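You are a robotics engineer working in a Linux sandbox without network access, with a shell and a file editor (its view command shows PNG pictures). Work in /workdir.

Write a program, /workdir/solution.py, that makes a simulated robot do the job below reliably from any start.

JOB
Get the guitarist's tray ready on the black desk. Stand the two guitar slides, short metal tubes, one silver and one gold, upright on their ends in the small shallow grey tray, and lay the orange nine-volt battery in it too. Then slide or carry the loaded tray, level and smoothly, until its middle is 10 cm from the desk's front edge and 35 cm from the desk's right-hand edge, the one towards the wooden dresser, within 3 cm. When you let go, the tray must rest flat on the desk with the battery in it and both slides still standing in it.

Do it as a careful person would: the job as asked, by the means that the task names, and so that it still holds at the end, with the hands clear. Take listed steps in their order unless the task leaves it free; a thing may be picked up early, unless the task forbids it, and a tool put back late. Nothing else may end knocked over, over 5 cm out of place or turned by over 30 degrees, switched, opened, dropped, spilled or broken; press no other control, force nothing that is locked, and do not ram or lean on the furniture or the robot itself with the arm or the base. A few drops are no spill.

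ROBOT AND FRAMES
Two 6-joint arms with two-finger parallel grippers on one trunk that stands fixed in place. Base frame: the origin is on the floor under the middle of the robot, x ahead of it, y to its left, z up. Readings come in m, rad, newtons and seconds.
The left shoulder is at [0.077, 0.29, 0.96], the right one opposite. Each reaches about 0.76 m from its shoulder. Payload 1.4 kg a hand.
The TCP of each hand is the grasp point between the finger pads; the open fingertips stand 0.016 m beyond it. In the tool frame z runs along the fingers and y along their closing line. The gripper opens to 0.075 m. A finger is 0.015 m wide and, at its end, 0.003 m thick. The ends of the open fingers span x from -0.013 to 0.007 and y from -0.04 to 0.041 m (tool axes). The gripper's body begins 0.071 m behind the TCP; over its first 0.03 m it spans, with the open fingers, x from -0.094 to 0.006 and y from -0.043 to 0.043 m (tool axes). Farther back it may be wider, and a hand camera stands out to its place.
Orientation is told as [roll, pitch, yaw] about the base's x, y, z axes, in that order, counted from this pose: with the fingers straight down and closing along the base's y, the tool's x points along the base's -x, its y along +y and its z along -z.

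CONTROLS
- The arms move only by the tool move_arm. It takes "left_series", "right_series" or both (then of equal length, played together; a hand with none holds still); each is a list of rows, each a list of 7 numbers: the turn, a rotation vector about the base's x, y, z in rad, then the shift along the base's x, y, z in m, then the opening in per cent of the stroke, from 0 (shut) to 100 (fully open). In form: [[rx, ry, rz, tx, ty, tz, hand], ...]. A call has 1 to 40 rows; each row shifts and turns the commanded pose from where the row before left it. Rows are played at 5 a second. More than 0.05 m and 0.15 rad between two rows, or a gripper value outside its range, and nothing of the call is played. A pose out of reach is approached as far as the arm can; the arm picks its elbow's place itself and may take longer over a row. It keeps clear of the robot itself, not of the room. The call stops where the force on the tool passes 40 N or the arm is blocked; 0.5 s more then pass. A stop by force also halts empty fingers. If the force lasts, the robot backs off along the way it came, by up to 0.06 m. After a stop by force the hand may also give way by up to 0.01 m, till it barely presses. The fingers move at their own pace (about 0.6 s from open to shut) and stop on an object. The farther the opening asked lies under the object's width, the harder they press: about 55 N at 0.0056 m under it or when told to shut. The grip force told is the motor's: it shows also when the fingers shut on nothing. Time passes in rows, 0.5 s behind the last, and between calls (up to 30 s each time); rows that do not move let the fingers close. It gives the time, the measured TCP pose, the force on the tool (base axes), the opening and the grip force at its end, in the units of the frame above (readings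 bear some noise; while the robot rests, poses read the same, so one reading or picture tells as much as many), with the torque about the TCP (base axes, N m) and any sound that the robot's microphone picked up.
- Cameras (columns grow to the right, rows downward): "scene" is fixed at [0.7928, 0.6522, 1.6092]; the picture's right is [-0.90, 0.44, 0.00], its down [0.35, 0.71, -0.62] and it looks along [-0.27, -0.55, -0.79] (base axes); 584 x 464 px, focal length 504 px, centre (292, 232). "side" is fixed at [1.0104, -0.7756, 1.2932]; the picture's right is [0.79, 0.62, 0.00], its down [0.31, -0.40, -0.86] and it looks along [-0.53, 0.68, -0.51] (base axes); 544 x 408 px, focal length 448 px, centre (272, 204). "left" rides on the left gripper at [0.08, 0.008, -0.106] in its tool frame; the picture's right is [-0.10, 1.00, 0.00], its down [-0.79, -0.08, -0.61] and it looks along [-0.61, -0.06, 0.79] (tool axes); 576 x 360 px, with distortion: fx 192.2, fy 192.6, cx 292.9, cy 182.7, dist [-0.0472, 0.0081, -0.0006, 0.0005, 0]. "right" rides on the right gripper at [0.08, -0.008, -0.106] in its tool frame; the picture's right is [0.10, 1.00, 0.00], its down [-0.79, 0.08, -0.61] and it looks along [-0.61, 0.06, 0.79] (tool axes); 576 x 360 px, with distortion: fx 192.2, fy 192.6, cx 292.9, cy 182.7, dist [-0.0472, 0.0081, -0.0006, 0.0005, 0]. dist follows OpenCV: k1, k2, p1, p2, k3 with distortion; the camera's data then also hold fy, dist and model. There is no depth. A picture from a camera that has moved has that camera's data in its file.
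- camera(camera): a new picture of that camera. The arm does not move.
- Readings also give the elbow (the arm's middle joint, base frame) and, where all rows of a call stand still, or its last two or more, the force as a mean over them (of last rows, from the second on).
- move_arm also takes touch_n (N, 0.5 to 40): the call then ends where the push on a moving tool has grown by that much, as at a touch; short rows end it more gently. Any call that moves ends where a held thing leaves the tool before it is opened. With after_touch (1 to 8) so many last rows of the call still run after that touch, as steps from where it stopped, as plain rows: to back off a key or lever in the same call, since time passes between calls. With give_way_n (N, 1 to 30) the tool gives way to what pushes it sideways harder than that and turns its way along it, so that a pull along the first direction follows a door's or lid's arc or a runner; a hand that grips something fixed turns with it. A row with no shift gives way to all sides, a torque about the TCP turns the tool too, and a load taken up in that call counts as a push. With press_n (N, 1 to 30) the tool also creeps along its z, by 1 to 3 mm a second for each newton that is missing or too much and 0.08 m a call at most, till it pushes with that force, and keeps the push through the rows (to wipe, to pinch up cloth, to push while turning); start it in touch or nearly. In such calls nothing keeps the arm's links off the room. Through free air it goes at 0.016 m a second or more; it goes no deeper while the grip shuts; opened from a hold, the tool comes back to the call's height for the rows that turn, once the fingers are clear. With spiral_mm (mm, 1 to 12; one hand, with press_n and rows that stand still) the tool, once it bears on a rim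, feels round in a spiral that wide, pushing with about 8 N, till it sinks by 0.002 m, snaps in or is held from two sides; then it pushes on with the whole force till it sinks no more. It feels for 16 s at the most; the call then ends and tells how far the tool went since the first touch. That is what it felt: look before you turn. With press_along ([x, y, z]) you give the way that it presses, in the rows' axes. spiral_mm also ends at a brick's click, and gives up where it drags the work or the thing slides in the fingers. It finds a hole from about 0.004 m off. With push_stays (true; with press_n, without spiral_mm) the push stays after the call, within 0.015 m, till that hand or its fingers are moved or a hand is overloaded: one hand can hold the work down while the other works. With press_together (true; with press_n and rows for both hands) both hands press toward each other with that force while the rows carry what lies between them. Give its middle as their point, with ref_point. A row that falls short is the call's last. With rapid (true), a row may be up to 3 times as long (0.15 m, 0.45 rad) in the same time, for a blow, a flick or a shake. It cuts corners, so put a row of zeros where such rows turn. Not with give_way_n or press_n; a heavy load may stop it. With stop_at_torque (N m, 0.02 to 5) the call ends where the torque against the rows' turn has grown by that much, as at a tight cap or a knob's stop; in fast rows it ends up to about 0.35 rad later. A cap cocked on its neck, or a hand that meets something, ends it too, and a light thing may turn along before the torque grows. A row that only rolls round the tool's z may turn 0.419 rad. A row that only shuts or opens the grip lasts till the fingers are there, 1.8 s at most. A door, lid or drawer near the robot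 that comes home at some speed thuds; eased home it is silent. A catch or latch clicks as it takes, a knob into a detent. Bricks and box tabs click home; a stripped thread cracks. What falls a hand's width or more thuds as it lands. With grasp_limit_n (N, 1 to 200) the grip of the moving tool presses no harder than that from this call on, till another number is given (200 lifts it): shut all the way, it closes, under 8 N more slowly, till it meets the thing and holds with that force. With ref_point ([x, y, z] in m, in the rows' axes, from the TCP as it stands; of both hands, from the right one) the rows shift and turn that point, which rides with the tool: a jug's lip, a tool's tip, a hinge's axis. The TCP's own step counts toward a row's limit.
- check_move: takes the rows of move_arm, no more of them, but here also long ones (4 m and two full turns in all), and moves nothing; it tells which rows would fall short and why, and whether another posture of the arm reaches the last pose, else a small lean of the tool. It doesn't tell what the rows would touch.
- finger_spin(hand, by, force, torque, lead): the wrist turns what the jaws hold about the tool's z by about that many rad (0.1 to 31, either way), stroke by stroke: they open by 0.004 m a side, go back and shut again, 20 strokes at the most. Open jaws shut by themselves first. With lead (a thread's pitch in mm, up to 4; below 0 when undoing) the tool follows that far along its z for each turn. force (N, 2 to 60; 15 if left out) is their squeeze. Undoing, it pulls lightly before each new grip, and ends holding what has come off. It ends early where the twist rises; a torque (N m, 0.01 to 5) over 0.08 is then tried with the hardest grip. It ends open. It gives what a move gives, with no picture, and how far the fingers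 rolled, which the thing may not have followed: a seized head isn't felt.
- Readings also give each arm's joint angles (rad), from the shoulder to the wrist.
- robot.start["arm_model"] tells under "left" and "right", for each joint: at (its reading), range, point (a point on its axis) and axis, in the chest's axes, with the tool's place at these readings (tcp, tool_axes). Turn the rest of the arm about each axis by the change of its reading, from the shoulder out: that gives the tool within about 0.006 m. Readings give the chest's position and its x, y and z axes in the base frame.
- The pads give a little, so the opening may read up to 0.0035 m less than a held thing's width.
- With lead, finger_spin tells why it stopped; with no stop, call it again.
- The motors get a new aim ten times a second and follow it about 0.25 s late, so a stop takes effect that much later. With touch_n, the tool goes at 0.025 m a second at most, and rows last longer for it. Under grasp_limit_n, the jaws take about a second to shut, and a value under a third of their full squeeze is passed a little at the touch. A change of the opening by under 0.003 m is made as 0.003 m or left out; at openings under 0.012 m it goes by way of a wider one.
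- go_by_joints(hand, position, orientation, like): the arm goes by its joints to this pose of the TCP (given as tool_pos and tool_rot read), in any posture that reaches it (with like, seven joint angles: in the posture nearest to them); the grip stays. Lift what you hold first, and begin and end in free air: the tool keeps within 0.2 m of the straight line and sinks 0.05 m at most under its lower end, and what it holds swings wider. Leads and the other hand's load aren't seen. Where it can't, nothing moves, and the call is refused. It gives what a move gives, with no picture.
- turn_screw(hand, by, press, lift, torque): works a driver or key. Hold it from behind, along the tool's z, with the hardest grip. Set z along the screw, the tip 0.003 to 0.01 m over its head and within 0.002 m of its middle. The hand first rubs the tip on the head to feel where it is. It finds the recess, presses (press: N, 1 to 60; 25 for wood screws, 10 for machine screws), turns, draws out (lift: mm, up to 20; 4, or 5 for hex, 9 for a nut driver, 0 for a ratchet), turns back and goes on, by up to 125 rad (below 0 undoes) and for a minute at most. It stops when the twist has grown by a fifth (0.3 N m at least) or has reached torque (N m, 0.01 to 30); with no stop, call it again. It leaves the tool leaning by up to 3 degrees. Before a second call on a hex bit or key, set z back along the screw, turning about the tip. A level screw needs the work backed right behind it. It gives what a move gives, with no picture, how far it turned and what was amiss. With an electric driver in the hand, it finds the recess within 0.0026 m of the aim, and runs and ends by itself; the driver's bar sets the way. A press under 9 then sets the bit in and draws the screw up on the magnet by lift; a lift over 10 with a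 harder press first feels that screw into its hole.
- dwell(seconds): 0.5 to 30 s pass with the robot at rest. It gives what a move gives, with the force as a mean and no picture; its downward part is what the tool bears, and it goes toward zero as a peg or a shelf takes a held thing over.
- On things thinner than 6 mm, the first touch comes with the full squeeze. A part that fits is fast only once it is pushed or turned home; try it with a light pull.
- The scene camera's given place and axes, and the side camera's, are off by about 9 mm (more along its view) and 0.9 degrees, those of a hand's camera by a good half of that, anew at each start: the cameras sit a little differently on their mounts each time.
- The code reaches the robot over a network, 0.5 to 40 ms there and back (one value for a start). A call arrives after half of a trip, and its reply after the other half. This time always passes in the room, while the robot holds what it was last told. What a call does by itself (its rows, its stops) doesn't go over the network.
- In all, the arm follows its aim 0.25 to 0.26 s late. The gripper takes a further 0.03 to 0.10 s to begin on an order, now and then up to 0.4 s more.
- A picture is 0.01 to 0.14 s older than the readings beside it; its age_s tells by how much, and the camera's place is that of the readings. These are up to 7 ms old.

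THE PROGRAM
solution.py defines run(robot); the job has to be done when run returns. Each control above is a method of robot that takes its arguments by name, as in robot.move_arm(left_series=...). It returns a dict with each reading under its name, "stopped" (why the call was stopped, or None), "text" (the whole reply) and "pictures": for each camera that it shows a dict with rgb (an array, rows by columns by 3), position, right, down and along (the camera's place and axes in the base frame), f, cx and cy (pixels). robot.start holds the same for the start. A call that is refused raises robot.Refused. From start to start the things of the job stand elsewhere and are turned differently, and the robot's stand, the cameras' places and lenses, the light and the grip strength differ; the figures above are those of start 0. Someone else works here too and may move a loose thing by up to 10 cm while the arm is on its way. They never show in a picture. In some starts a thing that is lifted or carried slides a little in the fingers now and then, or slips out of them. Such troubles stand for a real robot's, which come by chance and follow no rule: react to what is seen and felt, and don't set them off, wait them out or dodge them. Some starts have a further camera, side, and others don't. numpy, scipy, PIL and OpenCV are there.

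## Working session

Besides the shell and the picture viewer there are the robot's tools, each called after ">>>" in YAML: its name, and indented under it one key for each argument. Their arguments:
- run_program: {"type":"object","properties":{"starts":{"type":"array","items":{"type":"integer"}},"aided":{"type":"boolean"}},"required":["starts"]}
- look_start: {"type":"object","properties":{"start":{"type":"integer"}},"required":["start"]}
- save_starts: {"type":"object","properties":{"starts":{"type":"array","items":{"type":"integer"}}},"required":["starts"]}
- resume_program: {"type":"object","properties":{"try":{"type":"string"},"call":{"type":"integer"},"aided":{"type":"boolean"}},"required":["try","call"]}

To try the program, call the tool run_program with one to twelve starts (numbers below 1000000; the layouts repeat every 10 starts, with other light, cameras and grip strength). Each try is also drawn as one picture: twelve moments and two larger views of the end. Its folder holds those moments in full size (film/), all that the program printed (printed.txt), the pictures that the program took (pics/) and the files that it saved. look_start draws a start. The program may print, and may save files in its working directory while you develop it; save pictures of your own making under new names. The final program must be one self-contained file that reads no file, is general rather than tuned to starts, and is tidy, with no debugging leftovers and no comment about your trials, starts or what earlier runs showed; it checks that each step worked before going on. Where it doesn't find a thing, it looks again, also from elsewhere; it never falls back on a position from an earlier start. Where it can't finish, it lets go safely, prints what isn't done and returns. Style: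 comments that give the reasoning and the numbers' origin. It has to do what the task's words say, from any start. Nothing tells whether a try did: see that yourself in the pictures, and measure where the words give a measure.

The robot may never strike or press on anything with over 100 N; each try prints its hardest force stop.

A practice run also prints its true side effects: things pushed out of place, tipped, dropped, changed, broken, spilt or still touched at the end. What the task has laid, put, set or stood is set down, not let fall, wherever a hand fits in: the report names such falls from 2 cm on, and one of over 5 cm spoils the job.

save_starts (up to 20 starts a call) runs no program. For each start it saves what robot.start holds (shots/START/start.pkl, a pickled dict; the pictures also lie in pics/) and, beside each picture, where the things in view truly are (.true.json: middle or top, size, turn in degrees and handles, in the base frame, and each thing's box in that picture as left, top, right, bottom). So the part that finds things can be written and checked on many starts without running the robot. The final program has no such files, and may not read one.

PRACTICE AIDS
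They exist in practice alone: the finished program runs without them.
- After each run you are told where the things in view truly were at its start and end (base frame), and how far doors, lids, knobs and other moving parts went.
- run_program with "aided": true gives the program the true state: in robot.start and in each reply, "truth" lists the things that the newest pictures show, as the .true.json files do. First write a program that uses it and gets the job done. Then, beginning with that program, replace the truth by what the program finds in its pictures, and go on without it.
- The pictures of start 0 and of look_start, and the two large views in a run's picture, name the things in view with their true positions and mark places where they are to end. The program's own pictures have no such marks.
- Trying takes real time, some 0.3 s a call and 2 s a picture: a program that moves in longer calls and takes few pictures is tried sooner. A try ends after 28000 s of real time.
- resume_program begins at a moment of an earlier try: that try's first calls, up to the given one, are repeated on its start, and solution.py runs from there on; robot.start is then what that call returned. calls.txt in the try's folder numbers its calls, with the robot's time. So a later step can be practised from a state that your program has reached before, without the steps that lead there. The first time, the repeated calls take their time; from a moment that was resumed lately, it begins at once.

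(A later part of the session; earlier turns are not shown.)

>>> run_program:
  starts: [10,12,13,15,16,17,18,19]
  aided: true

```text
start 10: the program ran to its end; ended at 253 s after 195 calls; force stops 0; side effects: none; picture: runs/011_start10/film.png
truly, at the start (base frame, m): guitar slide middle [0.576, 0.049, 0.785], turned -177.0 degrees; cell tray middle [0.563, -0.114, 0.767], turned -90.0 degrees; guitar slide middle [0.558, 0.172, 0.785], turned -59.0 degrees; nine volt battery middle [0.559, 0.114, 0.768], turned 97.0 degrees; desk top top [0.545, -0.015, 0.76], turned -90.0 degrees; acoustic guitar a string tuning peg middle [0.319, -0.499, 1.084], turned to 0.0 degrees (shut -720.0, open 720.0); acoustic guitar d string tuning peg middle [0.329, -0.503, 1.124], turned to 0.0 degrees (shut -720.0, open 720.0); click fader middle [0.705, -0.091, 0.802], slid to -0.0 (shut 0.0, open 0.1); fader controller play button middle [0.711, -0.189, 0.798], slid to -0.0 (shut 0.0, open 0.002)
truly, at the end (base frame, m): guitar slide middle [0.569, -0.275, 0.789], turned -177.0 degrees; cell tray middle [0.554, -0.237, 0.767], turned -90.0 degrees; guitar slide middle [0.542, -0.26, 0.789], turned -89.0 degrees; nine volt battery middle [0.555, -0.219, 0.772], turned 144.0 degrees; desk top top [0.545, -0.015, 0.76], turned -90.0 degrees; acoustic guitar a string tuning peg middle [0.319, -0.499, 1.084], turned to 0.0 degrees (shut -720.0, open 720.0); acoustic guitar d string tuning peg middle [0.329, -0.503, 1.124], turned to 0.0 degrees (shut -720.0, open 720.0); acoustic guitar high e tuning peg middle [0.266, -0.599, 1.044], turned to -0.0 degrees (shut -720.0, open 720.0); acoustic guitar b string tuning peg middle [0.275, -0.603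, 1.084], turned to -0.0 degrees (shut -720.0, open 720.0); acoustic guitar g string tuning peg middle [0.285, -0.608, 1.123], turned to -0.0 degrees (shut -720.0, open 720.0); fader controller play button middle [0.711, -0.189, 0.798], slid to -0.0 (shut 0.0, open 0.002); fader controller record button middle [0.722, -0.221, 0.799], slid to -0.0 (shut 0.0, open 0.002); fader controller rewind button middle [0.718, -0.156, 0.799], slid to -0.0 (shut 0.0, open 0.002); click fader middle [0.705, -0.091, 0.802], slid to -0.0 (shut 0.0, open 0.1)
truly, parts that move: acoustic guitar a string tuning peg turns from -720 (shut) to 720 (open) degrees: 0 at the start, 0 to 0 on the way, 0 at the end; acoustic guitar d string tuning peg turns from -720 (shut) to 720 (open) degrees: 0 at the start, 0 to 0 on the way, 0 at the end; click fader slides from 0 (shut) to 100 (open) mm: -0 at the start, -0 to -0 on the way, -0 at the end; fader controller play button slides from 0 (shut) to 2 (open) mm: -0 at the start, -0 to -0 on the way, -0 at the end; acoustic guitar high e tuning peg turns from -720 (shut) to 720 (open) degrees: -0 at the start, -0 to -0 on the way, -0 at the end; acoustic guitar b string tuning peg turns from -720 (shut) to 720 (open) degrees: -0 at the start, -0 to -0 on the way, -0 at the end; acoustic guitar g string tuning peg turns from -720 (shut) to 720 (open) degrees: -0 at the start, -0 to -0 on the way, -0 at the end; fader controller record button slides from 0 (shut) to 2 (open) mm: -0 at the start, -0 to -0 on the way, -0 at the end
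Done.
cpu 27.0

start 12: the program ran to its end; ended at 244 s after 168 calls; force stops 0; side effects: none; picture: runs/011_start12/film.png
truly, at the start (base frame, m): guitar slide middle [0.507, 0.05, 0.785], turned 29.0 degrees; cell tray middle [0.513, -0.18, 0.767], turned -90.0 degrees; guitar slide middle [0.498, 0.122, 0.785], turned 100.0 degrees; nine volt battery middle [0.473, 0.306, 0.768], turned 99.0 degrees; desk top top [0.495, -0.065, 0.76], turned -90.0 degrees; fader controller new button middle [0.69, 0.037, 0.802], slid to -0.0 (shut 0.0, open 0.002); acoustic guitar low e tuning peg middle [0.26, -0.544, 1.045], turned to 0.0 degrees (shut -720.0, open 720.0); desk pull-out board middle [0.64, -0.05, 0.717], slid to 0.0 (shut 0.0, open 0.26); fader controller loop button middle [0.719, 0.038, 0.805], slid to -0.0 (shut 0.0, open 0.002); acoustic guitar a string tuning peg middle [0.269, -0.549, 1.084], turned to 0.0 degrees (shut -720.0, open 720.0); keys fader middle [0.702, -0.041, 0.807], slid to 0.05 (shut 0.0, open 0.1); vocal fader middle [0.72, 0.009, 0.809], slid to 0.07 (shut 0.0, open 0.1)
truly, at the end (base frame, m): guitar slide middle [0.517, -0.329, 0.789], turned 38.0 degrees; cell tray middle [0.505, -0.289, 0.767], turned -90.0 degrees; guitar slide middle [0.491, -0.307, 0.789], turned 27.0 degrees; nine volt battery middle [0.506, -0.264, 0.772], turned 157.0 degrees; desk top top [0.495, -0.065, 0.76], turned -90.0 degrees; acoustic guitar low e tuning peg middle [0.26, -0.544, 1.045], turned to 0.0 degrees (shut -720.0, open 720.0); acoustic guitar a string tuning peg middle [0.269, -0.549, 1.084], turned to 0.0 degrees (shut -720.0, open 720.0); acoustic guitar d string tuning peg middle [0.279, -0.553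, 1.124], turned to 0.0 degrees (shut -720.0, open 720.0); fader controller play button middle [0.661, -0.239, 0.798], slid to -0.0 (shut 0.0, open 0.002); fader controller record button middle [0.672, -0.271, 0.799], slid to -0.0 (shut 0.0, open 0.002); fader controller rewind button middle [0.668, -0.206, 0.799], slid to -0.0 (shut 0.0, open 0.002); click fader middle [0.655, -0.141, 0.802], slid to -0.0 (shut 0.0, open 0.1); acoustic guitar high e tuning peg middle [0.216, -0.649, 1.044], turned to -0.0 degrees (shut -720.0, open 720.0); acoustic guitar b string tuning peg middle [0.225, -0.653, 1.084], turned to -0.0 degrees (shut -720.0, open 720.0); fader controller marker button middle [0.708, -0.262, 0.803], slid to -0.0 (shut 0.0, open 0.002); fader controller stop button middle [0.707, -0.225, 0.803], slid to -0.0 (shut 0.0, open 0.002)
truly, parts that move: fader controller new button slides from 0 (shut) to 2 (open) mm: -0 at the start, -0 to -0 on the way, -0 at the end; acoustic guitar low e tuning peg turns from -720 (shut) to 720 (open) degrees: 0 at the start, 0 to 0 on the way, 0 at the end; desk pull-out board slides from 0 (shut) to 260 (open) mm: 0 at the start, 0 to 0 on the way, 0 at the end; fader controller loop button slides from 0 (shut) to 2 (open) mm: -0 at the start, -0 to -0 on the way, -0 at the end; acoustic guitar a string tuning peg turns from -720 (shut) to 720 (open) degrees: 0 at the start, 0 to 0 on the way, 0 at the end; keys fader slides from 0 (shut) to 100 (open) mm: 50 at the start, 50 to 50 on the way, 50 at the end; vocal fader slides from 0 (shut) to 100 (open) mm: 70 at the start, 70 to 70 on the way, 70 at the end; acoustic guitar d string tuning peg turns from -720 (shut) to 720 (open) degrees: 0 at the start, 0 to 0 on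 the way, 0 at the end
Done.
cpu 27.3

start 13: the program ran to its end; ended at 215 s after 145 calls; force stops 0; side effects: none; picture: runs/011_start13/film.png
truly, at the start (base frame, m): guitar slide middle [0.555, 0.094, 0.785], turned -159.0 degrees; cell tray middle [0.555, -0.005, 0.767], turned -90.0 degrees; guitar slide middle [0.56, 0.214, 0.785], turned -104.0 degrees; nine volt battery middle [0.541, 0.277, 0.768], turned -146.0 degrees; desk top top [0.545, -0.015, 0.76], turned -90.0 degrees
truly, at the end (base frame, m): guitar slide middle [0.554, -0.264, 0.789], turned -170.0 degrees; cell tray middle [0.54, -0.231, 0.767], turned -89.0 degrees; guitar slide middle [0.524, -0.247, 0.789], turned -127.0 degrees; nine volt battery middle [0.538, -0.203, 0.772], turned 164.0 degrees; desk top top [0.545, -0.015, 0.76], turned -90.0 degrees; fader controller play button middle [0.711, -0.189, 0.798], slid to -0.0 (shut 0.0, open 0.002); fader controller record button middle [0.722, -0.221, 0.799], slid to -0.0 (shut 0.0, open 0.002); fader controller rewind button middle [0.718, -0.156, 0.799], slid to -0.0 (shut 0.0, open 0.002); click fader middle [0.705, -0.091, 0.802], slid to -0.0 (shut 0.0, open 0.1)
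truly, parts that move: fader controller play button slides from 0 (shut) to 2 (open) mm: -0 at the start, -0 to -0 on the way, -0 at the end; fader controller record button slides from 0 (shut) to 2 (open) mm: -0 at the start, -0 to -0 on the way, -0 at the end; fader controller rewind button slides from 0 (shut) to 2 (open) mm: -0 at the start, -0 to -0 on the way, -0 at the end; click fader slides from 0 (shut) to 100 (open) mm: -0 at the start, -0 to -0 on the way, -0 at the end; fader controller new button slides from 0 (shut) to 2 (open) mm: -0 at the start, -0 to -0 on the way, -0 at the end; desk pull-out board slides from 0 (shut) to 260 (open) mm: 0 at the start, 0 to 0 on the way, 0 at the end; fader controller loop button slides from 0 (shut) to 2 (open) mm: -0 at the start, -0 to -0 on the way, -0 at the end; keys fader slides from 0 (shut) to 100 (open) mm: 50 at the start, 50 to 50 on the way, 50 at the end
Done.
cpu 26.2

start 15: the program ran to its end; ended at 224 s after 151 calls; force stops 0; side effects: none; picture: runs/011_start15/film.png
truly, at the start (base frame, m): guitar slide middle [0.511, -0.009, 0.785], turned 51.0 degrees; cell tray middle [0.495, -0.135, 0.767], turned -90.0 degrees; guitar slide middle [0.512, 0.099, 0.785], turned 37.0 degrees; nine volt battery middle [0.501, 0.213, 0.768], turned -19.0 degrees; desk top top [0.495, -0.115, 0.76], turned -90.0 degrees; click fader middle [0.655, -0.191, 0.802], slid to -0.0 (shut 0.0, open 0.1); desk pull-out board middle [0.64, -0.1, 0.717], slid to 0.0 (shut 0.0, open 0.26); bass fader middle [0.698, -0.116, 0.807], slid to 0.045 (shut 0.0, open 0.1); fader controller rewind button middle [0.668, -0.256, 0.799], slid to -0.0 (shut 0.0, open 0.002); fader controller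 new button middle [0.69, -0.013, 0.802], slid to -0.0 (shut 0.0, open 0.002); keys fader middle [0.702, -0.091, 0.807], slid to 0.05 (shut 0.0, open 0.1); fader controller play button middle [0.661, -0.289, 0.798], slid to -0.0 (shut 0.0, open 0.002); echo fader middle [0.714, -0.164, 0.808], slid to 0.06 (shut 0.0, open 0.1); guitar fader middle [0.716, -0.066, 0.809], slid to 0.065 (shut 0.0, open 0.1); drums fader middle [0.723, -0.139, 0.809], slid to 0.07 (shut 0.0, open 0.1); vocal fader middle [0.72, -0.041, 0.809], slid to 0.07 (shut 0.0, open 0.1)
truly, at the end (base frame, m): guitar slide middle [0.517, -0.368, 0.789], turned 61.0 degrees; cell tray middle [0.505, -0.329, 0.767], turned -90.0 degrees; guitar slide middle [0.493, -0.352, 0.789], turned 19.0 degrees; nine volt battery middle [0.507, -0.311, 0.772], turned -36.0 degrees; desk top top [0.495, -0.115, 0.76], turned -90.0 degrees; acoustic guitar low e tuning peg middle [0.26, -0.594, 1.045], turned to 0.0 degrees (shut -720.0, open 720.0); acoustic guitar a string tuning peg middle [0.269, -0.599, 1.084], turned to 0.0 degrees (shut -720.0, open 720.0); acoustic guitar d string tuning peg middle [0.279, -0.603, 1.124], turned to 0.0 degrees (shut -720.0, open 720.0); fader controller play button middle [0.661, -0.289, 0.798], slid to -0.0 (shut 0.0, open 0.002); click fader middle [0.655, -0.191, 0.802], slid to -0.0 (shut 0.0, open 0.1); fader controller rewind button middle [0.668, -0.256, 0.799], slid to -0.0 (shut 0.0, open 0.002); fader controller record button middle [0.672, -0.321, 0.799], slid to -0.0 (shut 0.0, open 0.002); fader controller stop button middle [0.707, -0.275, 0.803], slid to -0.0 (shut 0.0, open 0.002); fader controller marker button middle [0.708, -0.312, 0.803], slid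 to -0.0 (shut 0.0, open 0.002); echo fader middle [0.714, -0.164, 0.808], slid to 0.06 (shut 0.0, open 0.1); master fader middle [0.728, -0.213, 0.809], slid to 0.072 (shut 0.0, open 0.1)
truly, parts that move: click fader slides from 0 (shut) to 100 (open) mm: -0 at the start, -0 to -0 on the way, -0 at the end; desk pull-out board slides from 0 (shut) to 260 (open) mm: 0 at the start, 0 to 0 on the way, 0 at the end; bass fader slides from 0 (shut) to 100 (open) mm: 45 at the start, 45 to 45 on the way, 45 at the end; fader controller rewind button slides from 0 (shut) to 2 (open) mm: -0 at the start, -0 to -0 on the way, -0 at the end; fader controller new button slides from 0 (shut) to 2 (open) mm: -0 at the start, -0 to -0 on the way, -0 at the end; keys fader slides from 0 (shut) to 100 (open) mm: 50 at the start, 50 to 50 on the way, 50 at the end; fader controller play button slides from 0 (shut) to 2 (open) mm: -0 at the start, -0 to -0 on the way, -0 at the end; echo fader slides from 0 (shut) to 100 (open) mm: 60 at the start, 60 to 60 on the way, 60 at the end
Done.
cpu 27.3

start 16: the program ran to its end; ended at 223 s after 142 calls; force stops 0; side effects: none; picture: runs/011_start16/film.png
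truly, at the start (base frame, m): guitar slide middle [0.521, 0.082, 0.785], turned -55.0 degrees; cell tray middle [0.511, -0.131, 0.767], turned -90.0 degrees; guitar slide middle [0.506, 0.157, 0.785], turned 15.0 degrees; nine volt battery middle [0.443, 0.262, 0.768], turned -54.0 degrees; desk top top [0.495, -0.015, 0.76], turned -90.0 degrees; click fader middle [0.655, -0.091, 0.802], slid to -0.0 (shut 0.0, open 0.1); acoustic guitar low e tuning peg middle [0.26, -0.494, 1.045], turned to 0.0 degrees (shut -720.0, open 720.0); fader controller play button middle [0.661, -0.189, 0.798], slid to -0.0 (shut 0.0, open 0.002); fader controller rewind button middle [0.668, -0.156, 0.799], slid to -0.0 (shut 0.0, open 0.002); acoustic guitar a string tuning peg middle [0.269, -0.499, 1.084], turned to 0.0 degrees (shut -720.0, open 720.0); fader controller record button middle [0.672, -0.221, 0.799], slid to -0.0 (shut 0.0, open 0.002); acoustic guitar d string tuning peg middle [0.279, -0.503, 1.124], turned to 0.0 degrees (shut -720.0, open 720.0); desk pull-out board middle [0.64, 0.0, 0.717], slid to 0.0 (shut 0.0, open 0.26); bass fader middle [0.698, -0.016, 0.807], slid to 0.045 (shut 0.0, open 0.1); fader controller stop button middle [0.707, -0.175, 0.803], slid to -0.0 (shut 0.0, open 0.002); echo fader middle [0.714, -0.064, 0.808], slid to 0.06 (shut 0.0, open 0.1)
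truly, at the end (base frame, m): guitar slide middle [0.516, -0.267, 0.789], turned -55.0 degrees; cell tray middle [0.501, -0.228, 0.767], turned -86.0 degrees; guitar slide middle [0.487, -0.253, 0.789], turned -10.0 degrees; nine volt battery middle [0.509, -0.215, 0.772], turned -33.0 degrees; desk top top [0.495, -0.015, 0.76], turned -90.0 degrees; acoustic guitar low e tuning peg middle [0.26, -0.494, 1.045], turned to 0.0 degrees (shut -720.0, open 720.0); acoustic guitar a string tuning peg middle [0.269, -0.499, 1.084], turned to 0.0 degrees (shut -720.0, open 720.0); acoustic guitar d string tuning peg middle [0.279, -0.503, 1.124], turned to 0.0 degrees (shut -720.0, open 720.0); fader controller play button middle [0.661, -0.189, 0.798], slid to -0.0 (shut 0.0, open 0.002); fader controller record button middle [0.672, -0.221, 0.799], slid to -0.0 (shut 0.0, open 0.002); fader controller rewind button middle [0.668, -0.156, 0.799], slid to -0.0 (shut 0.0, open 0.002); click fader middle [0.655, -0.091, 0.802], slid to -0.0 (shut 0.0, open 0.1); fader controller marker button middle [0.708, -0.212, 0.803], slid to -0.0 (shut 0.0, open 0.002); fader controller stop button middle [0.707, -0.175, 0.803], slid to -0.0 (shut 0.0, open 0.002); computer mouse middle [0.695, -0.432, 0.777], turned -82.0 degrees; fader controller new button middle [0.69, 0.087, 0.802], slid to -0.0 (shut 0.0, open 0.002)
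truly, parts that move: click fader slides from 0 (shut) to 100 (open) mm: -0 at the start, -0 to -0 on the way, -0 at the end; acoustic guitar low e tuning peg turns from -720 (shut) to 720 (open) degrees: 0 at the start, 0 to 0 on the way, 0 at the end; fader controller play button slides from 0 (shut) to 2 (open) mm: -0 at the start, -0 to -0 on the way, -0 at the end; fader controller rewind button slides from 0 (shut) to 2 (open) mm: -0 at the start, -0 to -0 on the way, -0 at the end; acoustic guitar a string tuning peg turns from -720 (shut) to 720 (open) degrees: 0 at the start, 0 to 0 on the way, 0 at the end; fader controller record button slides from 0 (shut) to 2 (open) mm: -0 at the start, -0 to -0 on the way, -0 at the end; acoustic guitar d string tuning peg turns from -720 (shut) to 720 (open) degrees: 0 at the start, 0 to 0 on the way, 0 at the end; desk pull-out board slides from 0 (shut) to 260 (open) mm: 0 at the start, 0 to 0 on the way, 0 at the end
Done.
cpu 27.0

start 17: the program ran to its end; ended at 235 s after 157 calls; force stops 0; side effects: none; picture: runs/011_start17/film.png
truly, at the start (base frame, m): guitar slide middle [0.502, -0.003, 0.785], turned 123.0 degrees; cell tray middle [0.5, -0.184, 0.767], turned -90.0 degrees; guitar slide middle [0.495, 0.075, 0.785], turned -71.0 degrees; nine volt battery middle [0.436, 0.31, 0.768], turned 112.0 degrees; desk top top [0.495, -0.065, 0.76], turned -90.0 degrees; click fader middle [0.655, -0.141, 0.802], slid to -0.0 (shut 0.0, open 0.1); fader controller new button middle [0.69, 0.037, 0.802], slid to -0.0 (shut 0.0, open 0.002); fader controller rewind button middle [0.668, -0.206, 0.799], slid to -0.0 (shut 0.0, open 0.002); fader controller play button middle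 [0.661, -0.239, 0.798], slid to -0.0 (shut 0.0, open 0.002); acoustic guitar low e tuning peg middle [0.26, -0.544, 1.045], turned to 0.0 degrees (shut -720.0, open 720.0); bass fader middle [0.698, -0.066, 0.807], slid to 0.045 (shut 0.0, open 0.1); desk pull-out board middle [0.64, -0.05, 0.717], slid to 0.0 (shut 0.0, open 0.26); acoustic guitar a string tuning peg middle [0.269, -0.549, 1.084], turned to 0.0 degrees (shut -720.0, open 720.0); fader controller record button middle [0.672, -0.271, 0.799], slid to -0.0 (shut 0.0, open 0.002); keys fader middle [0.702, -0.041, 0.807], slid to 0.05 (shut 0.0, open 0.1); fader controller loop button middle [0.719, 0.038, 0.805], slid to -0.0 (shut 0.0, open 0.002)
truly, at the end (base frame, m): guitar slide middle [0.511, -0.316, 0.789], turned 140.0 degrees; cell tray middle [0.498, -0.279, 0.767], turned -91.0 degrees; guitar slide middle [0.49, -0.302, 0.789], turned -136.0 degrees; nine volt battery middle [0.502, -0.261, 0.772], turned 144.0 degrees; desk top top [0.495, -0.065, 0.76], turned -90.0 degrees; acoustic guitar low e tuning peg middle [0.26, -0.544, 1.045], turned to 0.0 degrees (shut -720.0, open 720.0); acoustic guitar a string tuning peg middle [0.269, -0.549, 1.084], turned to 0.0 degrees (shut -720.0, open 720.0); acoustic guitar d string tuning peg middle [0.279, -0.553, 1.124], turned to 0.0 degrees (shut -720.0, open 720.0); fader controller play button middle [0.661, -0.239, 0.798], slid to -0.0 (shut 0.0, open 0.002); fader controller record button middle [0.672, -0.271, 0.799], slid to -0.0 (shut 0.0, open 0.002); fader controller rewind button middle [0.668, -0.206, 0.799], slid to -0.0 (shut 0.0, open 0.002); click fader middle [0.655, -0.141, 0.802], slid to -0.0 (shut 0.0, open 0.1); fader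 controller marker button middle [0.708, -0.262, 0.803], slid to -0.0 (shut 0.0, open 0.002); fader controller stop button middle [0.707, -0.225, 0.803], slid to -0.0 (shut 0.0, open 0.002); master fader middle [0.728, -0.163, 0.809], slid to 0.072 (shut 0.0, open 0.1); laptop space bar middle [0.74, 0.336, 0.799], slid to -0.0 (shut 0.0, open 0.002)
truly, parts that move: click fader slides from 0 (shut) to 100 (open) mm: -0 at the start, -0 to -0 on the way, -0 at the end; fader controller new button slides from 0 (shut) to 2 (open) mm: -0 at the start, -0 to -0 on the way, -0 at the end; fader controller rewind button slides from 0 (shut) to 2 (open) mm: -0 at the start, -0 to -0 on the way, -0 at the end; fader controller play button slides from 0 (shut) to 2 (open) mm: -0 at the start, -0 to -0 on the way, -0 at the end; acoustic guitar low e tuning peg turns from -720 (shut) to 720 (open) degrees: 0 at the start, 0 to 0 on the way, 0 at the end; bass fader slides from 0 (shut) to 100 (open) mm: 45 at the start, 45 to 45 on the way, 45 at the end; desk pull-out board slides from 0 (shut) to 260 (open) mm: 0 at the start, 0 to 0 on the way, 0 at the end; acoustic guitar a string tuning peg turns from -720 (shut) to 720 (open) degrees: 0 at the start, 0 to 0 on the way, 0 at the end
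the battery has moved
Done.
cpu 28.0

start 18: the program ran to its end; ended at 220 s after 150 calls; force stops 0; side effects: none; picture: runs/011_start18/film.png
truly, at the start (base frame, m): guitar slide middle [0.514, -0.003, 0.785], turned 102.0 degrees; cell tray middle [0.525, -0.183, 0.767], turned -90.0 degrees; guitar slide middle [0.508, 0.09, 0.785], turned 30.0 degrees; nine volt battery middle [0.444, 0.239, 0.768], turned -24.0 degrees; desk top top [0.495, -0.115, 0.76], turned -90.0 degrees; click fader middle [0.655, -0.191, 0.802], slid to -0.0 (shut 0.0, open 0.1); fader controller rewind button middle [0.668, -0.256, 0.799], slid to -0.0 (shut 0.0, open 0.002); fader controller play button middle [0.661, -0.289, 0.798], slid to -0.0 (shut 0.0, open 0.002); desk pull-out board middle [0.64, -0.1, 0.717], slid to 0.0 (shut 0.0, open 0.26); fader controller new button middle [0.69, -0.013, 0.802], slid to -0.0 (shut 0.0, open 0.002); bass fader middle [0.698, -0.116, 0.807], slid to 0.045 (shut 0.0, open 0.1); keys fader middle [0.702, -0.091, 0.807], slid to 0.05 (shut 0.0, open 0.1); fader controller record button middle [0.672, -0.321, 0.799], slid to -0.0 (shut 0.0, open 0.002); echo fader middle [0.714, -0.164, 0.808], slid to 0.06 (shut 0.0, open 0.1)
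truly, at the end (base frame, m): guitar slide middle [0.519, -0.372, 0.789], turned 115.0 degrees; cell tray middle [0.505, -0.333, 0.767], turned -90.0 degrees; guitar slide middle [0.495, -0.354, 0.789], turned -43.0 degrees; nine volt battery middle [0.507, -0.313, 0.772], turned -31.0 degrees; desk top top [0.495, -0.115, 0.76], turned -90.0 degrees; acoustic guitar low e tuning peg middle [0.26, -0.594, 1.045], turned to 0.0 degrees (shut -720.0, open 720.0); acoustic guitar a string tuning peg middle [0.269, -0.599, 1.084], turned to 0.0 degrees (shut -720.0, open 720.0); acoustic guitar d string tuning peg middle [0.279, -0.603, 1.124], turned to 0.0 degrees (shut -720.0, open 720.0); fader controller play button middle [0.661, -0.289, 0.798], slid to -0.0 (shut 0.0, open 0.002); click fader middle [0.655, -0.191, 0.802], slid to -0.0 (shut 0.0, open 0.1); fader controller rewind button middle [0.668, -0.256, 0.799], slid to -0.0 (shut 0.0, open 0.002); fader controller record button middle [0.672, -0.321, 0.799], slid to -0.0 (shut 0.0, open 0.002); fader controller stop button middle [0.707, -0.275, 0.803], slid to -0.0 (shut 0.0, open 0.002); fader controller marker button middle [0.708, -0.312, 0.803], slid to -0.0 (shut 0.0, open 0.002); echo fader middle [0.714, -0.164, 0.808], slid to 0.06 (shut 0.0, open 0.1); master fader middle [0.728, -0.213, 0.809], slid to 0.072 (shut 0.0, open 0.1)
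truly, parts that move: click fader slides from 0 (shut) to 100 (open) mm: -0 at the start, -0 to -0 on the way, -0 at the end; fader controller rewind button slides from 0 (shut) to 2 (open) mm: -0 at the start, -0 to -0 on the way, -0 at the end; fader controller play button slides from 0 (shut) to 2 (open) mm: -0 at the start, -0 to -0 on the way, -0 at the end; desk pull-out board slides from 0 (shut) to 260 (open) mm: 0 at the start, 0 to 0 on the way, 0 at the end; fader controller new button slides from 0 (shut) to 2 (open) mm: -0 at the start, -0 to -0 on the way, -0 at the end; bass fader slides from 0 (shut) to 100 (open) mm: 45 at the start, 45 to 45 on the way, 45 at the end; keys fader slides from 0 (shut) to 100 (open) mm: 50 at the start, 50 to 50 on the way, 50 at the end; fader controller record button slides from 0 (shut) to 2 (open) mm: -0 at the start, -0 to -0 on the way, -0 at the end
Done.
cpu 26.9

start 19: the program ran to its end; ended at 265 s after 180 calls; force stops 0; side effects: none; picture: runs/011_start19/film.png
truly, at the start (base frame, m): guitar slide middle [0.5, 0.053, 0.785], turned 64.0 degrees; cell tray middle [0.516, -0.131, 0.767], turned -90.0 degrees; guitar slide middle [0.505, 0.144, 0.785], turned 75.0 degrees; nine volt battery middle [0.47, 0.252, 0.768], turned 49.0 degrees; desk top top [0.495, -0.015, 0.76], turned -90.0 degrees; click fader middle [0.655, -0.091, 0.802], slid to -0.0 (shut 0.0, open 0.1); fader controller rewind button middle [0.668, -0.156, 0.799], slid to -0.0 (shut 0.0, open 0.002); fader controller play button middle [0.661, -0.189, 0.798], slid to -0.0 (shut 0.0, open 0.002); fader controller record button middle [0.672, -0.221, 0.799], slid to -0.0 (shut 0.0, open 0.002);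 acoustic guitar low e tuning peg middle [0.26, -0.494, 1.045], turned to 0.0 degrees (shut -720.0, open 720.0); desk pull-out board middle [0.64, 0.0, 0.717], slid to 0.0 (shut 0.0, open 0.26); bass fader middle [0.698, -0.016, 0.807], slid to 0.045 (shut 0.0, open 0.1); acoustic guitar a string tuning peg middle [0.269, -0.499, 1.084], turned to 0.0 degrees (shut -720.0, open 720.0); echo fader middle [0.714, -0.064, 0.808], slid to 0.06 (shut 0.0, open 0.1); fader controller stop button middle [0.707, -0.175, 0.803], slid to -0.0 (shut 0.0, open 0.002); keys fader middle [0.702, 0.009, 0.807], slid to 0.05 (shut 0.0, open 0.1)
truly, at the end (base frame, m): guitar slide middle [0.523, -0.271, 0.789], turned 64.0 degrees; cell tray middle [0.511, -0.232, 0.767], turned -90.0 degrees; guitar slide middle [0.5, -0.256, 0.789], turned 52.0 degrees; nine volt battery middle [0.514, -0.213, 0.772], turned -35.0 degrees; desk top top [0.495, -0.015, 0.76], turned -90.0 degrees; acoustic guitar low e tuning peg middle [0.26, -0.494, 1.045], turned to 0.0 degrees (shut -720.0, open 720.0); acoustic guitar a string tuning peg middle [0.269, -0.499, 1.084], turned to 0.0 degrees (shut -720.0, open 720.0); acoustic guitar d string tuning peg middle [0.279, -0.503, 1.124], turned to 0.0 degrees (shut -720.0, open 720.0); acoustic guitar high e tuning peg middle [0.216, -0.599, 1.044], turned to -0.0 degrees (shut -720.0, open 720.0); acoustic guitar b string tuning peg middle [0.225, -0.603, 1.084], turned to -0.0 degrees (shut -720.0, open 720.0); acoustic guitar g string tuning peg middle [0.235, -0.608, 1.123], turned to -0.0 degrees (shut -720.0, open 720.0); fader controller play button middle [0.661, -0.189, 0.798], slid to -0.0 (shut 0.0, open 0.002); fader controller record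 button middle [0.672, -0.221, 0.799], slid to -0.0 (shut 0.0, open 0.002); fader controller rewind button middle [0.668, -0.156, 0.799], slid to -0.0 (shut 0.0, open 0.002); click fader middle [0.655, -0.091, 0.802], slid to -0.0 (shut 0.0, open 0.1); fader controller marker button middle [0.708, -0.212, 0.803], slid to -0.0 (shut 0.0, open 0.002)
truly, parts that move: click fader slides from 0 (shut) to 100 (open) mm: -0 at the start, -0 to -0 on the way, -0 at the end; fader controller rewind button slides from 0 (shut) to 2 (open) mm: -0 at the start, -0 to -0 on the way, -0 at the end; fader controller play button slides from 0 (shut) to 2 (open) mm: -0 at the start, -0 to -0 on the way, -0 at the end; fader controller record button slides from 0 (shut) to 2 (open) mm: -0 at the start, -0 to -0 on the way, -0 at the end; acoustic guitar low e tuning peg turns from -720 (shut) to 720 (open) degrees: 0 at the start, 0 to 0 on the way, 0 at the end; desk pull-out board slides from 0 (shut) to 260 (open) mm: 0 at the start, 0 to 0 on the way, 0 at the end; bass fader slides from 0 (shut) to 100 (open) mm: 45 at the start, 45 to 45 on the way, 45 at the end; acoustic guitar a string tuning peg turns from -720 (shut) to 720 (open) degrees: 0 at the start, 0 to 0 on the way, 0 at the end
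the left arm was stopped: stopped in row 5 (left hand): the held thing left the tool; the commanded pose is now the measured one
Done.
cpu 28.7
```

```bash
cd /workdir && ls && wc -l parts/*.py
```

```text
__pycache__
ba.py
ba2.py
build.sh
devlog.py
ed.py
ev.py
exp3.py
exp4.py
fing.py
fing2.py
geo.py
gt.py
gt2.py
gt3.py
gt4.py
gt5.py
kin.py
lag.py
mont.py
parts
parts_v1
pics
plot.py
runs
shots
show.py
slips.py
solution.py
start0
t1.py
t10.py
t11.py
t12.py
t2.py
t3.py
t4.py
t5.py
t6.py
t7.py
t8.py
t9.py
tm.py
tm2.py
tmp
tv.py
tv_old.py
viz.py
   92 parts/a_base.py
  115 parts/b_view.py
   80 parts/c_calib.py
  157 parts/d_arm.py
  230 parts/e_things.py
  193 parts/f_plan.py
  336 parts/g_job.py
 1203 total
```

```bash
cd /workdir && cat parts/g_job.py
```

```text
# ---------------------------------------------------------------- the job

# Where the left hand looks from (x, y, z in m, yaw and lean in degrees); the right one mirrors
# them. They differ in place and in turn, which the calibration needs, and pass well over a desk.
LOOKOUTS = [(0.38, 0.14, 0.95, -15, 12), (0.42, 0.04, 0.94, -30, 30), (0.48, 0.02, 0.89, -20, 38),
            (0.47, 0.10, 0.90, 5, 28), (0.42, 0.16, 0.91, 20, 18), (0.46, 0.24, 0.90, 0, 22),
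            (0.44, 0.30, 0.95, -20, 35), (0.43, 0.33, 0.92, 30, 20)]
REST = (0.34, 0.28, 0.97, 0, 12)
GOAL = np.array([0.10, 0.35, 0])       # from the desk's front edge and from its right one
# An outline has a support of 0.75 to 1.5 on its thing (a silver slide against the grey tray, seen
# from low down, only 0.5), under 0.45 at an empty place, and up to 0.75 where it fits best by chance.
FOUND, THERE, ABSENT = 0.8, 0.72, 0.45
SLOW = 0.04                            # m/s among the things


def lookout(arm, x, y, z, yaw, lean):
    return pose([x, arm.sign * y, z], leaning(arm.sign * np.radians(yaw), np.radians(lean)))


class Job:
    def __init__(self, robot):
        self.arms = [Arm(robot, "left"), Arm(robot, "right")]
        self.tray, self.slides, self.battery = Tray(), [Slide(), Slide()], Battery()
        self.things = [self.tray, *self.slides, self.battery]
        self.desk = self.plan = None
        self.busy = self.arms[1]

    # ------------------------------------------------------------ seeing

    def survey(self, aside):
        """Calibrate both hands, then find the desk and the things. aside shifts the lookouts."""
        views = []
        for arm in self.arms:
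            self.use(arm)
            for place in LOOKOUTS:
                arm.go(shifted(lookout(arm, *place), aside))
                views.append(arm.look())
            calibrate(arm, views[-len(LOOKOUTS):])
        # The tray's rim is sharpest in the edge map that lies at its true height.
        guess, _ = max((candidates(self.tray, views, ground, 1, 1)[0] for ground in np.arange(0.7, 0.81, 0.01)),
                       key=lambda found: found[1])
        height = fit(self.tray, views, guess, [], (0.005, 0.005, 0.005))[0][2, 3] - self.tray.half[2]
        self.desk, sharpness = desk_corner(views[len(LOOKOUTS):], height, guess[:3, 3] - 0.03)
        log("desk", self.desk[:3, 3].round(3), np.degrees(heading(self.desk)).round(1), "%.2f" % sharpness)
        for arm in self.arms:
            arm.ground = height
        if sharpness < 0.4 or not self.find(self.tray, views):
            raise Trouble("the tray and the desk's corner are not both to be seen")
        for thing in self.things[1:]:
            self.find(thing, views)
        self.plan = Planner(self.desk, self.tray, self.things)

    def known(self, but):
        return [thing for thing in self.things if thing is not but and not thing.lost]

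    def contents(self):
        return [thing for thing in self.known(self.tray)
                if self.tray.covers(thing.place) and thing is not self.busy.load]

    def rests_at(self, thing, place):
        """How high over the desk the thing's middle is if it rests at this place."""
        return thing.half[2] + self.tray.floor * (thing is not self.tray and self.tray.covers(place))

    def note(self, thing, at):
        """Take this as the thing's pose; what is in the tray goes with the tray."""
        if thing is self.tray:
            at = at @ pose(rotation=turn_z(np.pi * (at[:3, 0] @ thing.pose[:3, 0] < 0)))
            for inside in self.contents():
                inside.pose = at @ np.linalg.inv(thing.pose) @ inside.pose
        thing.pose, thing.lost, thing.seen = at, False, True

    def find(self, thing, views, to_beat=0.0):
        """Search the desk's free front part in these views for the thing."""
        ground = views[0].arm.ground
        points = np.dstack([GRID, np.full(GRID.shape[:2], ground + 0.01)])
        x, y, _ = np.moveaxis(apply(np.linalg.inv(self.desk), points), -1, 0)
        allowed = (x > 0) & (x < 0.2) & (y > 0)
        others = [other for other in self.known(thing) if thing is not self.tray or other not in self.contents()]
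        for other in others:
            if self.tray not in (thing, other):
                allowed &= other.distance(points) > 0.009
        # What is in the tray hides part of its outline, and nothing else has a shape like it.
        best, found = max(THERE if thing is self.tray else FOUND, to_beat), None
        for guess, _ in candidates(thing, views, ground, allowed, 5):
            guess[2, 3] = ground + self.rests_at(thing, guess[:3, 3])
            clear = [view for view in views
                     if sample(view.free, view.project(apply(guess, thing.foot)[None])).mean() > 0.8]
            for view in sorted(clear or views, key=lambda view: apart(view.camera, guess))[:2]:
                at, support, share = fit(thing, [view], guess, others)
                if support > best and share > 0.55:
                    best, found = support, at
        if found is not None:
            self.note(thing, found)
        log("find", thing, found is not None, "%.2f" % best, len(views))
        return found is not None

    def follow(self, thing, view):
        """Bring the thing's place up to date, if the view shows enough of it."""
        arm, rest = view.arm, self.rests_at(thing, thing.place)
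        guess = thing.level(arm.ground + rest)
        share = in_sight(thing, guess, view, self.known(thing))[1].mean() * (apart(guess, view.camera) < 0.3)
        support = 0
        if share > 0.35:
            # Only a nearly whole outline tells by its size how far off it is; a part would creep along the view.
            whole = share > 0.7
            at, support, _ = fit(thing, [view], guess, self.known(thing), (0.004, 0.004, 0.002 if whole else 0.0003))
            if support > THERE:
                self.note(thing, at)
                arm.ground += 0.4 * whole * (at[2, 3] - rest - arm.ground)
            log("see", thing, "%.2f %.2f" % (support, share))
        if support <= THERE and (thing.lost or share > 0.5):
            if not self.find(thing, [view], support + 0.15) and support < ABSENT:
                thing.lost, thing.seen = True, False

    def follow_load(self, view):
        """Measure how the thing sits in the fingers: where it was, or up to 2 cm lower."""
        arm, thing = view.arm, view.arm.load
        guess = view.tool @ np.linalg.inv(arm.hold)
        fits = [fit(thing, [view], shifted(guess, -slid * UP), self.known(thing),
                    (0.0015, 0.001, 0.003 if slid else 0.0015), (0, 0, 0.01)) for slid in (0, 0.006, 0.012, 0.018)]
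        at, support, share = max(fits, key=lambda found: found[1] + 0.05 * (found is fits[0]))
        if support < THERE:       # it may have swung round in the fingers
            at, support, share = max((at, support, share), fit(thing, [view], at, self.known(thing),
                                     (0.005, 0.001, 0.005), (0, 0.2, 0.01)), key=lambda found: found[1])
        log("held", "%.2f %.2f" % (support, share), (1e3 * (at - guess)[:3, 3]).round(1), np.degrees(np.linalg.norm(rotvec_between(at, guess))).round())
        thing.pose = at if support > ABSENT and share > 0.25 else guess
        arm.hold = np.linalg.inv(thing.pose) @ view.tool
        log("see", thing)

    def look(self, arm):
        """Take a picture and bring up to date all that it shows well."""
        view = arm.look()
        if arm.load:
            self.follow_load(view)
        for thing in self.things:
            if thing is not arm.load and not (self.tray.lost and thing in self.contents()):
                self.follow(thing, view)

    def watch(self, arm, target):
        """Look in the course of a step, and break it off if it no longer fits what is seen."""
        if arm.load and not arm.holds_load():
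            raise Trouble(f"the {arm.load.name} has slipped from the fingers")
        poses, hold = [thing.pose for thing in self.things], arm.hold
        self.look(arm)
        if target and target.lost:
            raise Changed(f"the {target.name} is no longer where it was")
        if arm.load and apart(hold, arm.hold) > 0.005:
            raise Changed(f"the {arm.load.name} has slid in the fingers")
        for thing, before in zip(self.things, poses):
            if thing is not arm.load and apart(thing.pose, before) > 0.018:
                raise Changed(f"the {thing.name} has moved")

    def seek(self):
        """Look from one lookout after the other, the nearest first, till every thing has been seen."""
        for thing in self.things:
            arms = sorted(self.arms, key=lambda arm: np.linalg.norm(arm.points[0] - thing.place))
            for arm in arms:
                for at in sorted((lookout(arm, *place) for place in LOOKOUTS), key=lambda at: apart(at, thing.pose)):
                    if not thing.seen:
                        self.use(arm)
                        arm.go(at)
                        self.look(arm)
            if not thing.seen:
                raise Trouble(f"the {thing.name} is not to be seen")

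    # ------------------------------------------------------------ handling

    def use(self, arm):
        """Only one hand is over the desk at a time."""
        if self.busy not in (None, arm):
            self.busy.go(lookout(self.busy, *REST))
        self.busy = arm

    def close_in(self, arm, target, aim):
        """Look and correct till the hand is at aim(), a pose that follows the target as it is seen."""
        for looks in range(6):
            arm.go(aim(), SLOW, 0.002)
            self.watch(arm, target)
            log("close_in", "%.1f" % (1e3 * apart(aim(), arm.tool)))
            if apart(aim(), arm.tool) < 0.0025 + 0.0005 * looks:
                return
        raise Changed("the hand does not settle")

    def grip(self, arm, thing, hold, width, force):
        """Come down on the thing by stages, looking at each, and shut the fingers on it."""
        def aim():
            return thing.level() @ hold

        self.use(arm)
        room = self.plan.clearance(aim()[None], width + 4 * GAP, self.plan.others(thing))[0]
        arm.opening = min(width + GAP * (4 if room > ENOUGH and thing is not self.tray else 2), STROKE)
        arm.go(hover(aim()))
        self.close_in(arm, thing, lambda: above(aim()))
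        self.close_in(arm, thing, aim)
        arm.set_opening(0, grasp_limit_n=force)
        log("grip", thing, "width %.1f" % (1e3 * arm.width))
        if not max(width - 0.0045, 0.001) < arm.width < width + 0.003:
            raise Trouble(f"the fingers did not get the {thing.name}")
        arm.load, arm.hold, arm.held_width = thing, hold, width

    def let_go(self, arm):
        """Open a little, so as not to push the neighbours, leave straight upwards and look."""
        if arm.opening == 0 and arm.width > 0.001:
            arm.set_opening(arm.width + 0.001 + 2 * GAP)
        if arm.load:
            self.note(arm.load, arm.tool @ np.linalg.inv(arm.hold))
            for thing in (arm.load, self.tray, *self.contents()):
                thing.seen = False
        arm.load, low = None, arm.tool
        if self.plan and low[2, 3] < arm.ground + 0.1:
            arm.go(above(low), SLOW)
            arm.go(hover(low))
            arm.set_opening(STROKE)       # for a free view
            self.look(arm)

    def transfer(self, thing):
        """Bring a thing into the tray, or to where the other hand can do that."""
        arm, hold, width, next_arm = self.plan.transfer(self.arms, thing)
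        tool = self.plan.pick(arm, thing, hold, width)[1]
        if isinstance(thing, Slide):
            thing.pose = tool @ np.linalg.inv(hold)
        self.grip(arm, thing, np.linalg.inv(thing.level()) @ tool, width, 30)
        came_from = thing.place
        if next_arm or not self.put_in_tray(arm):
            self.put_on_desk(arm, next_arm.points[0] if next_arm else came_from)
            thing.passed_on = True
        self.let_go(arm)

    def put_in_tray(self, arm):
        """Set the load down in the tray; False if this hand cannot, as it holds it."""
        for _ in range(6):
            if self.tray.lost:
                self.look(arm)      # it may have been on the move in the last picture
            score, spot = self.plan.put(arm, arm.load, arm.hold, arm.held_width)
            log("put", "%.1f" % (1e3 * score), (1e3 * spot[:2, 3]).round())
            if self.tray.lost or score < -0.004:
                break
            try:
                self.carry(arm, self.tray.level() @ spot, self.tray)
                self.close_in(arm, self.tray, lambda: shifted(self.tray.level() @ spot @ arm.hold, 0.018 * UP))
                if self.lower(arm, self.tray.level() @ spot):
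                    return True
                arm.go(shifted(arm.tool, 0.012 * UP), SLOW)
                self.watch(arm, self.tray)
            except Changed as change:
                print(change)
        return False

    def put_on_desk(self, arm, near):
        for _ in range(4):
            goal = self.plan.park(arm, arm.load, arm.hold, arm.held_width, near)[1]
            goal[2, 3] = arm.ground + arm.load.half[2]
            try:
                self.carry(arm, goal, None)
                return self.lower(arm, goal)
            except Changed as change:
                print(change)
        raise Trouble(f"the {arm.load.name} finds no place on the desk")

    def carry(self, arm, goal, target):
        """Take the load to just over this pose of it."""
        for stop in self.plan.route(arm, goal):
            arm.go(stop, SLOW, 0.004)
            self.watch(arm, target)

    def lower(self, arm, goal):
        """Set the load down at this pose of it; False if something holds it up."""
        tool = goal @ arm.hold
        left = arm.go(shifted(tool, 0.003 * UP), 0.02, 0.002, 3)
        log("lower", (1e3 * left).round(1))
        if left[2] < -0.005:       # on the tray's rim it would be 7 mm short
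            return False
        # The soft arm presses with about 0.5 N for each millimetre that it is sent too far.
        arm.go(shifted(tool, -0.002 * UP), 0.01, 0.001, 2)
        log("lowered", (1e3 * (tool - arm.tool)[:3, 3]).round(1))
        return True

    def to_go(self):
        return (apply(self.desk, GOAL[None])[0] - self.tray.place) * [1, 1, 0]

    def move_tray(self):
        """Take the tray by a wall and slide it over the desk, in one slow, even move."""
        arm, hold, share = self.plan.pinch(self.arms, self.to_go())
        self.grip(arm, self.tray, hold, self.tray.wall, 15)
        arm.hold = np.linalg.inv(self.tray.pose) @ arm.tool
        arm.go(shifted(arm.tool, share * self.to_go()), 0.03, 0.004, 2)
        log("dragged", "width %.1f" % (1e3 * arm.width))
        self.let_go(arm)

    def free_hand(self):
        """Put down what a step that was broken off has left in the hand, and lift the hand."""
        arm = self.busy
        if arm.holds_load() and arm.load is not self.tray:
            self.put_on_desk(arm, arm.tool[:3, 3])
        self.let_go(arm)

    # ------------------------------------------------------------ the whole

    def undone(self):
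        """What is not wholly within the tray's rim, in order: the nearer slide first, so that its way is free."""
        slides = sorted(self.slides, key=lambda slide: apart(slide.pose, self.tray.pose))
        return [thing for thing in (*slides, self.battery)
                if thing.lost or not self.tray.covers(apply(thing.pose, 0.9 * thing.foot)).all()]

    def step(self, setbacks):
        """Do the next thing that is to be done; False if there is none."""
        self.free_hand()
        if not self.plan:
            self.survey(np.array([-0.01, -0.01, 0.01]) * setbacks)
        self.seek()
        if self.undone():
            self.transfer(self.undone()[0])
        elif np.linalg.norm(self.to_go()) > 0.012:
            self.move_tray()
        else:
            return False
        return True


def run(robot):
    job, troubles = Job(robot), []
    log(job)
    for _ in range(25):
        try:
            if not job.step(len(troubles)):
                print("Done.")
                break
        except (Trouble, robot.Refused) as trouble:
            print(trouble)
            troubles.append(str(trouble))
            if troubles.count(str(trouble)) > 3:
                break
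    job.free_hand()
    job.use(None)
```

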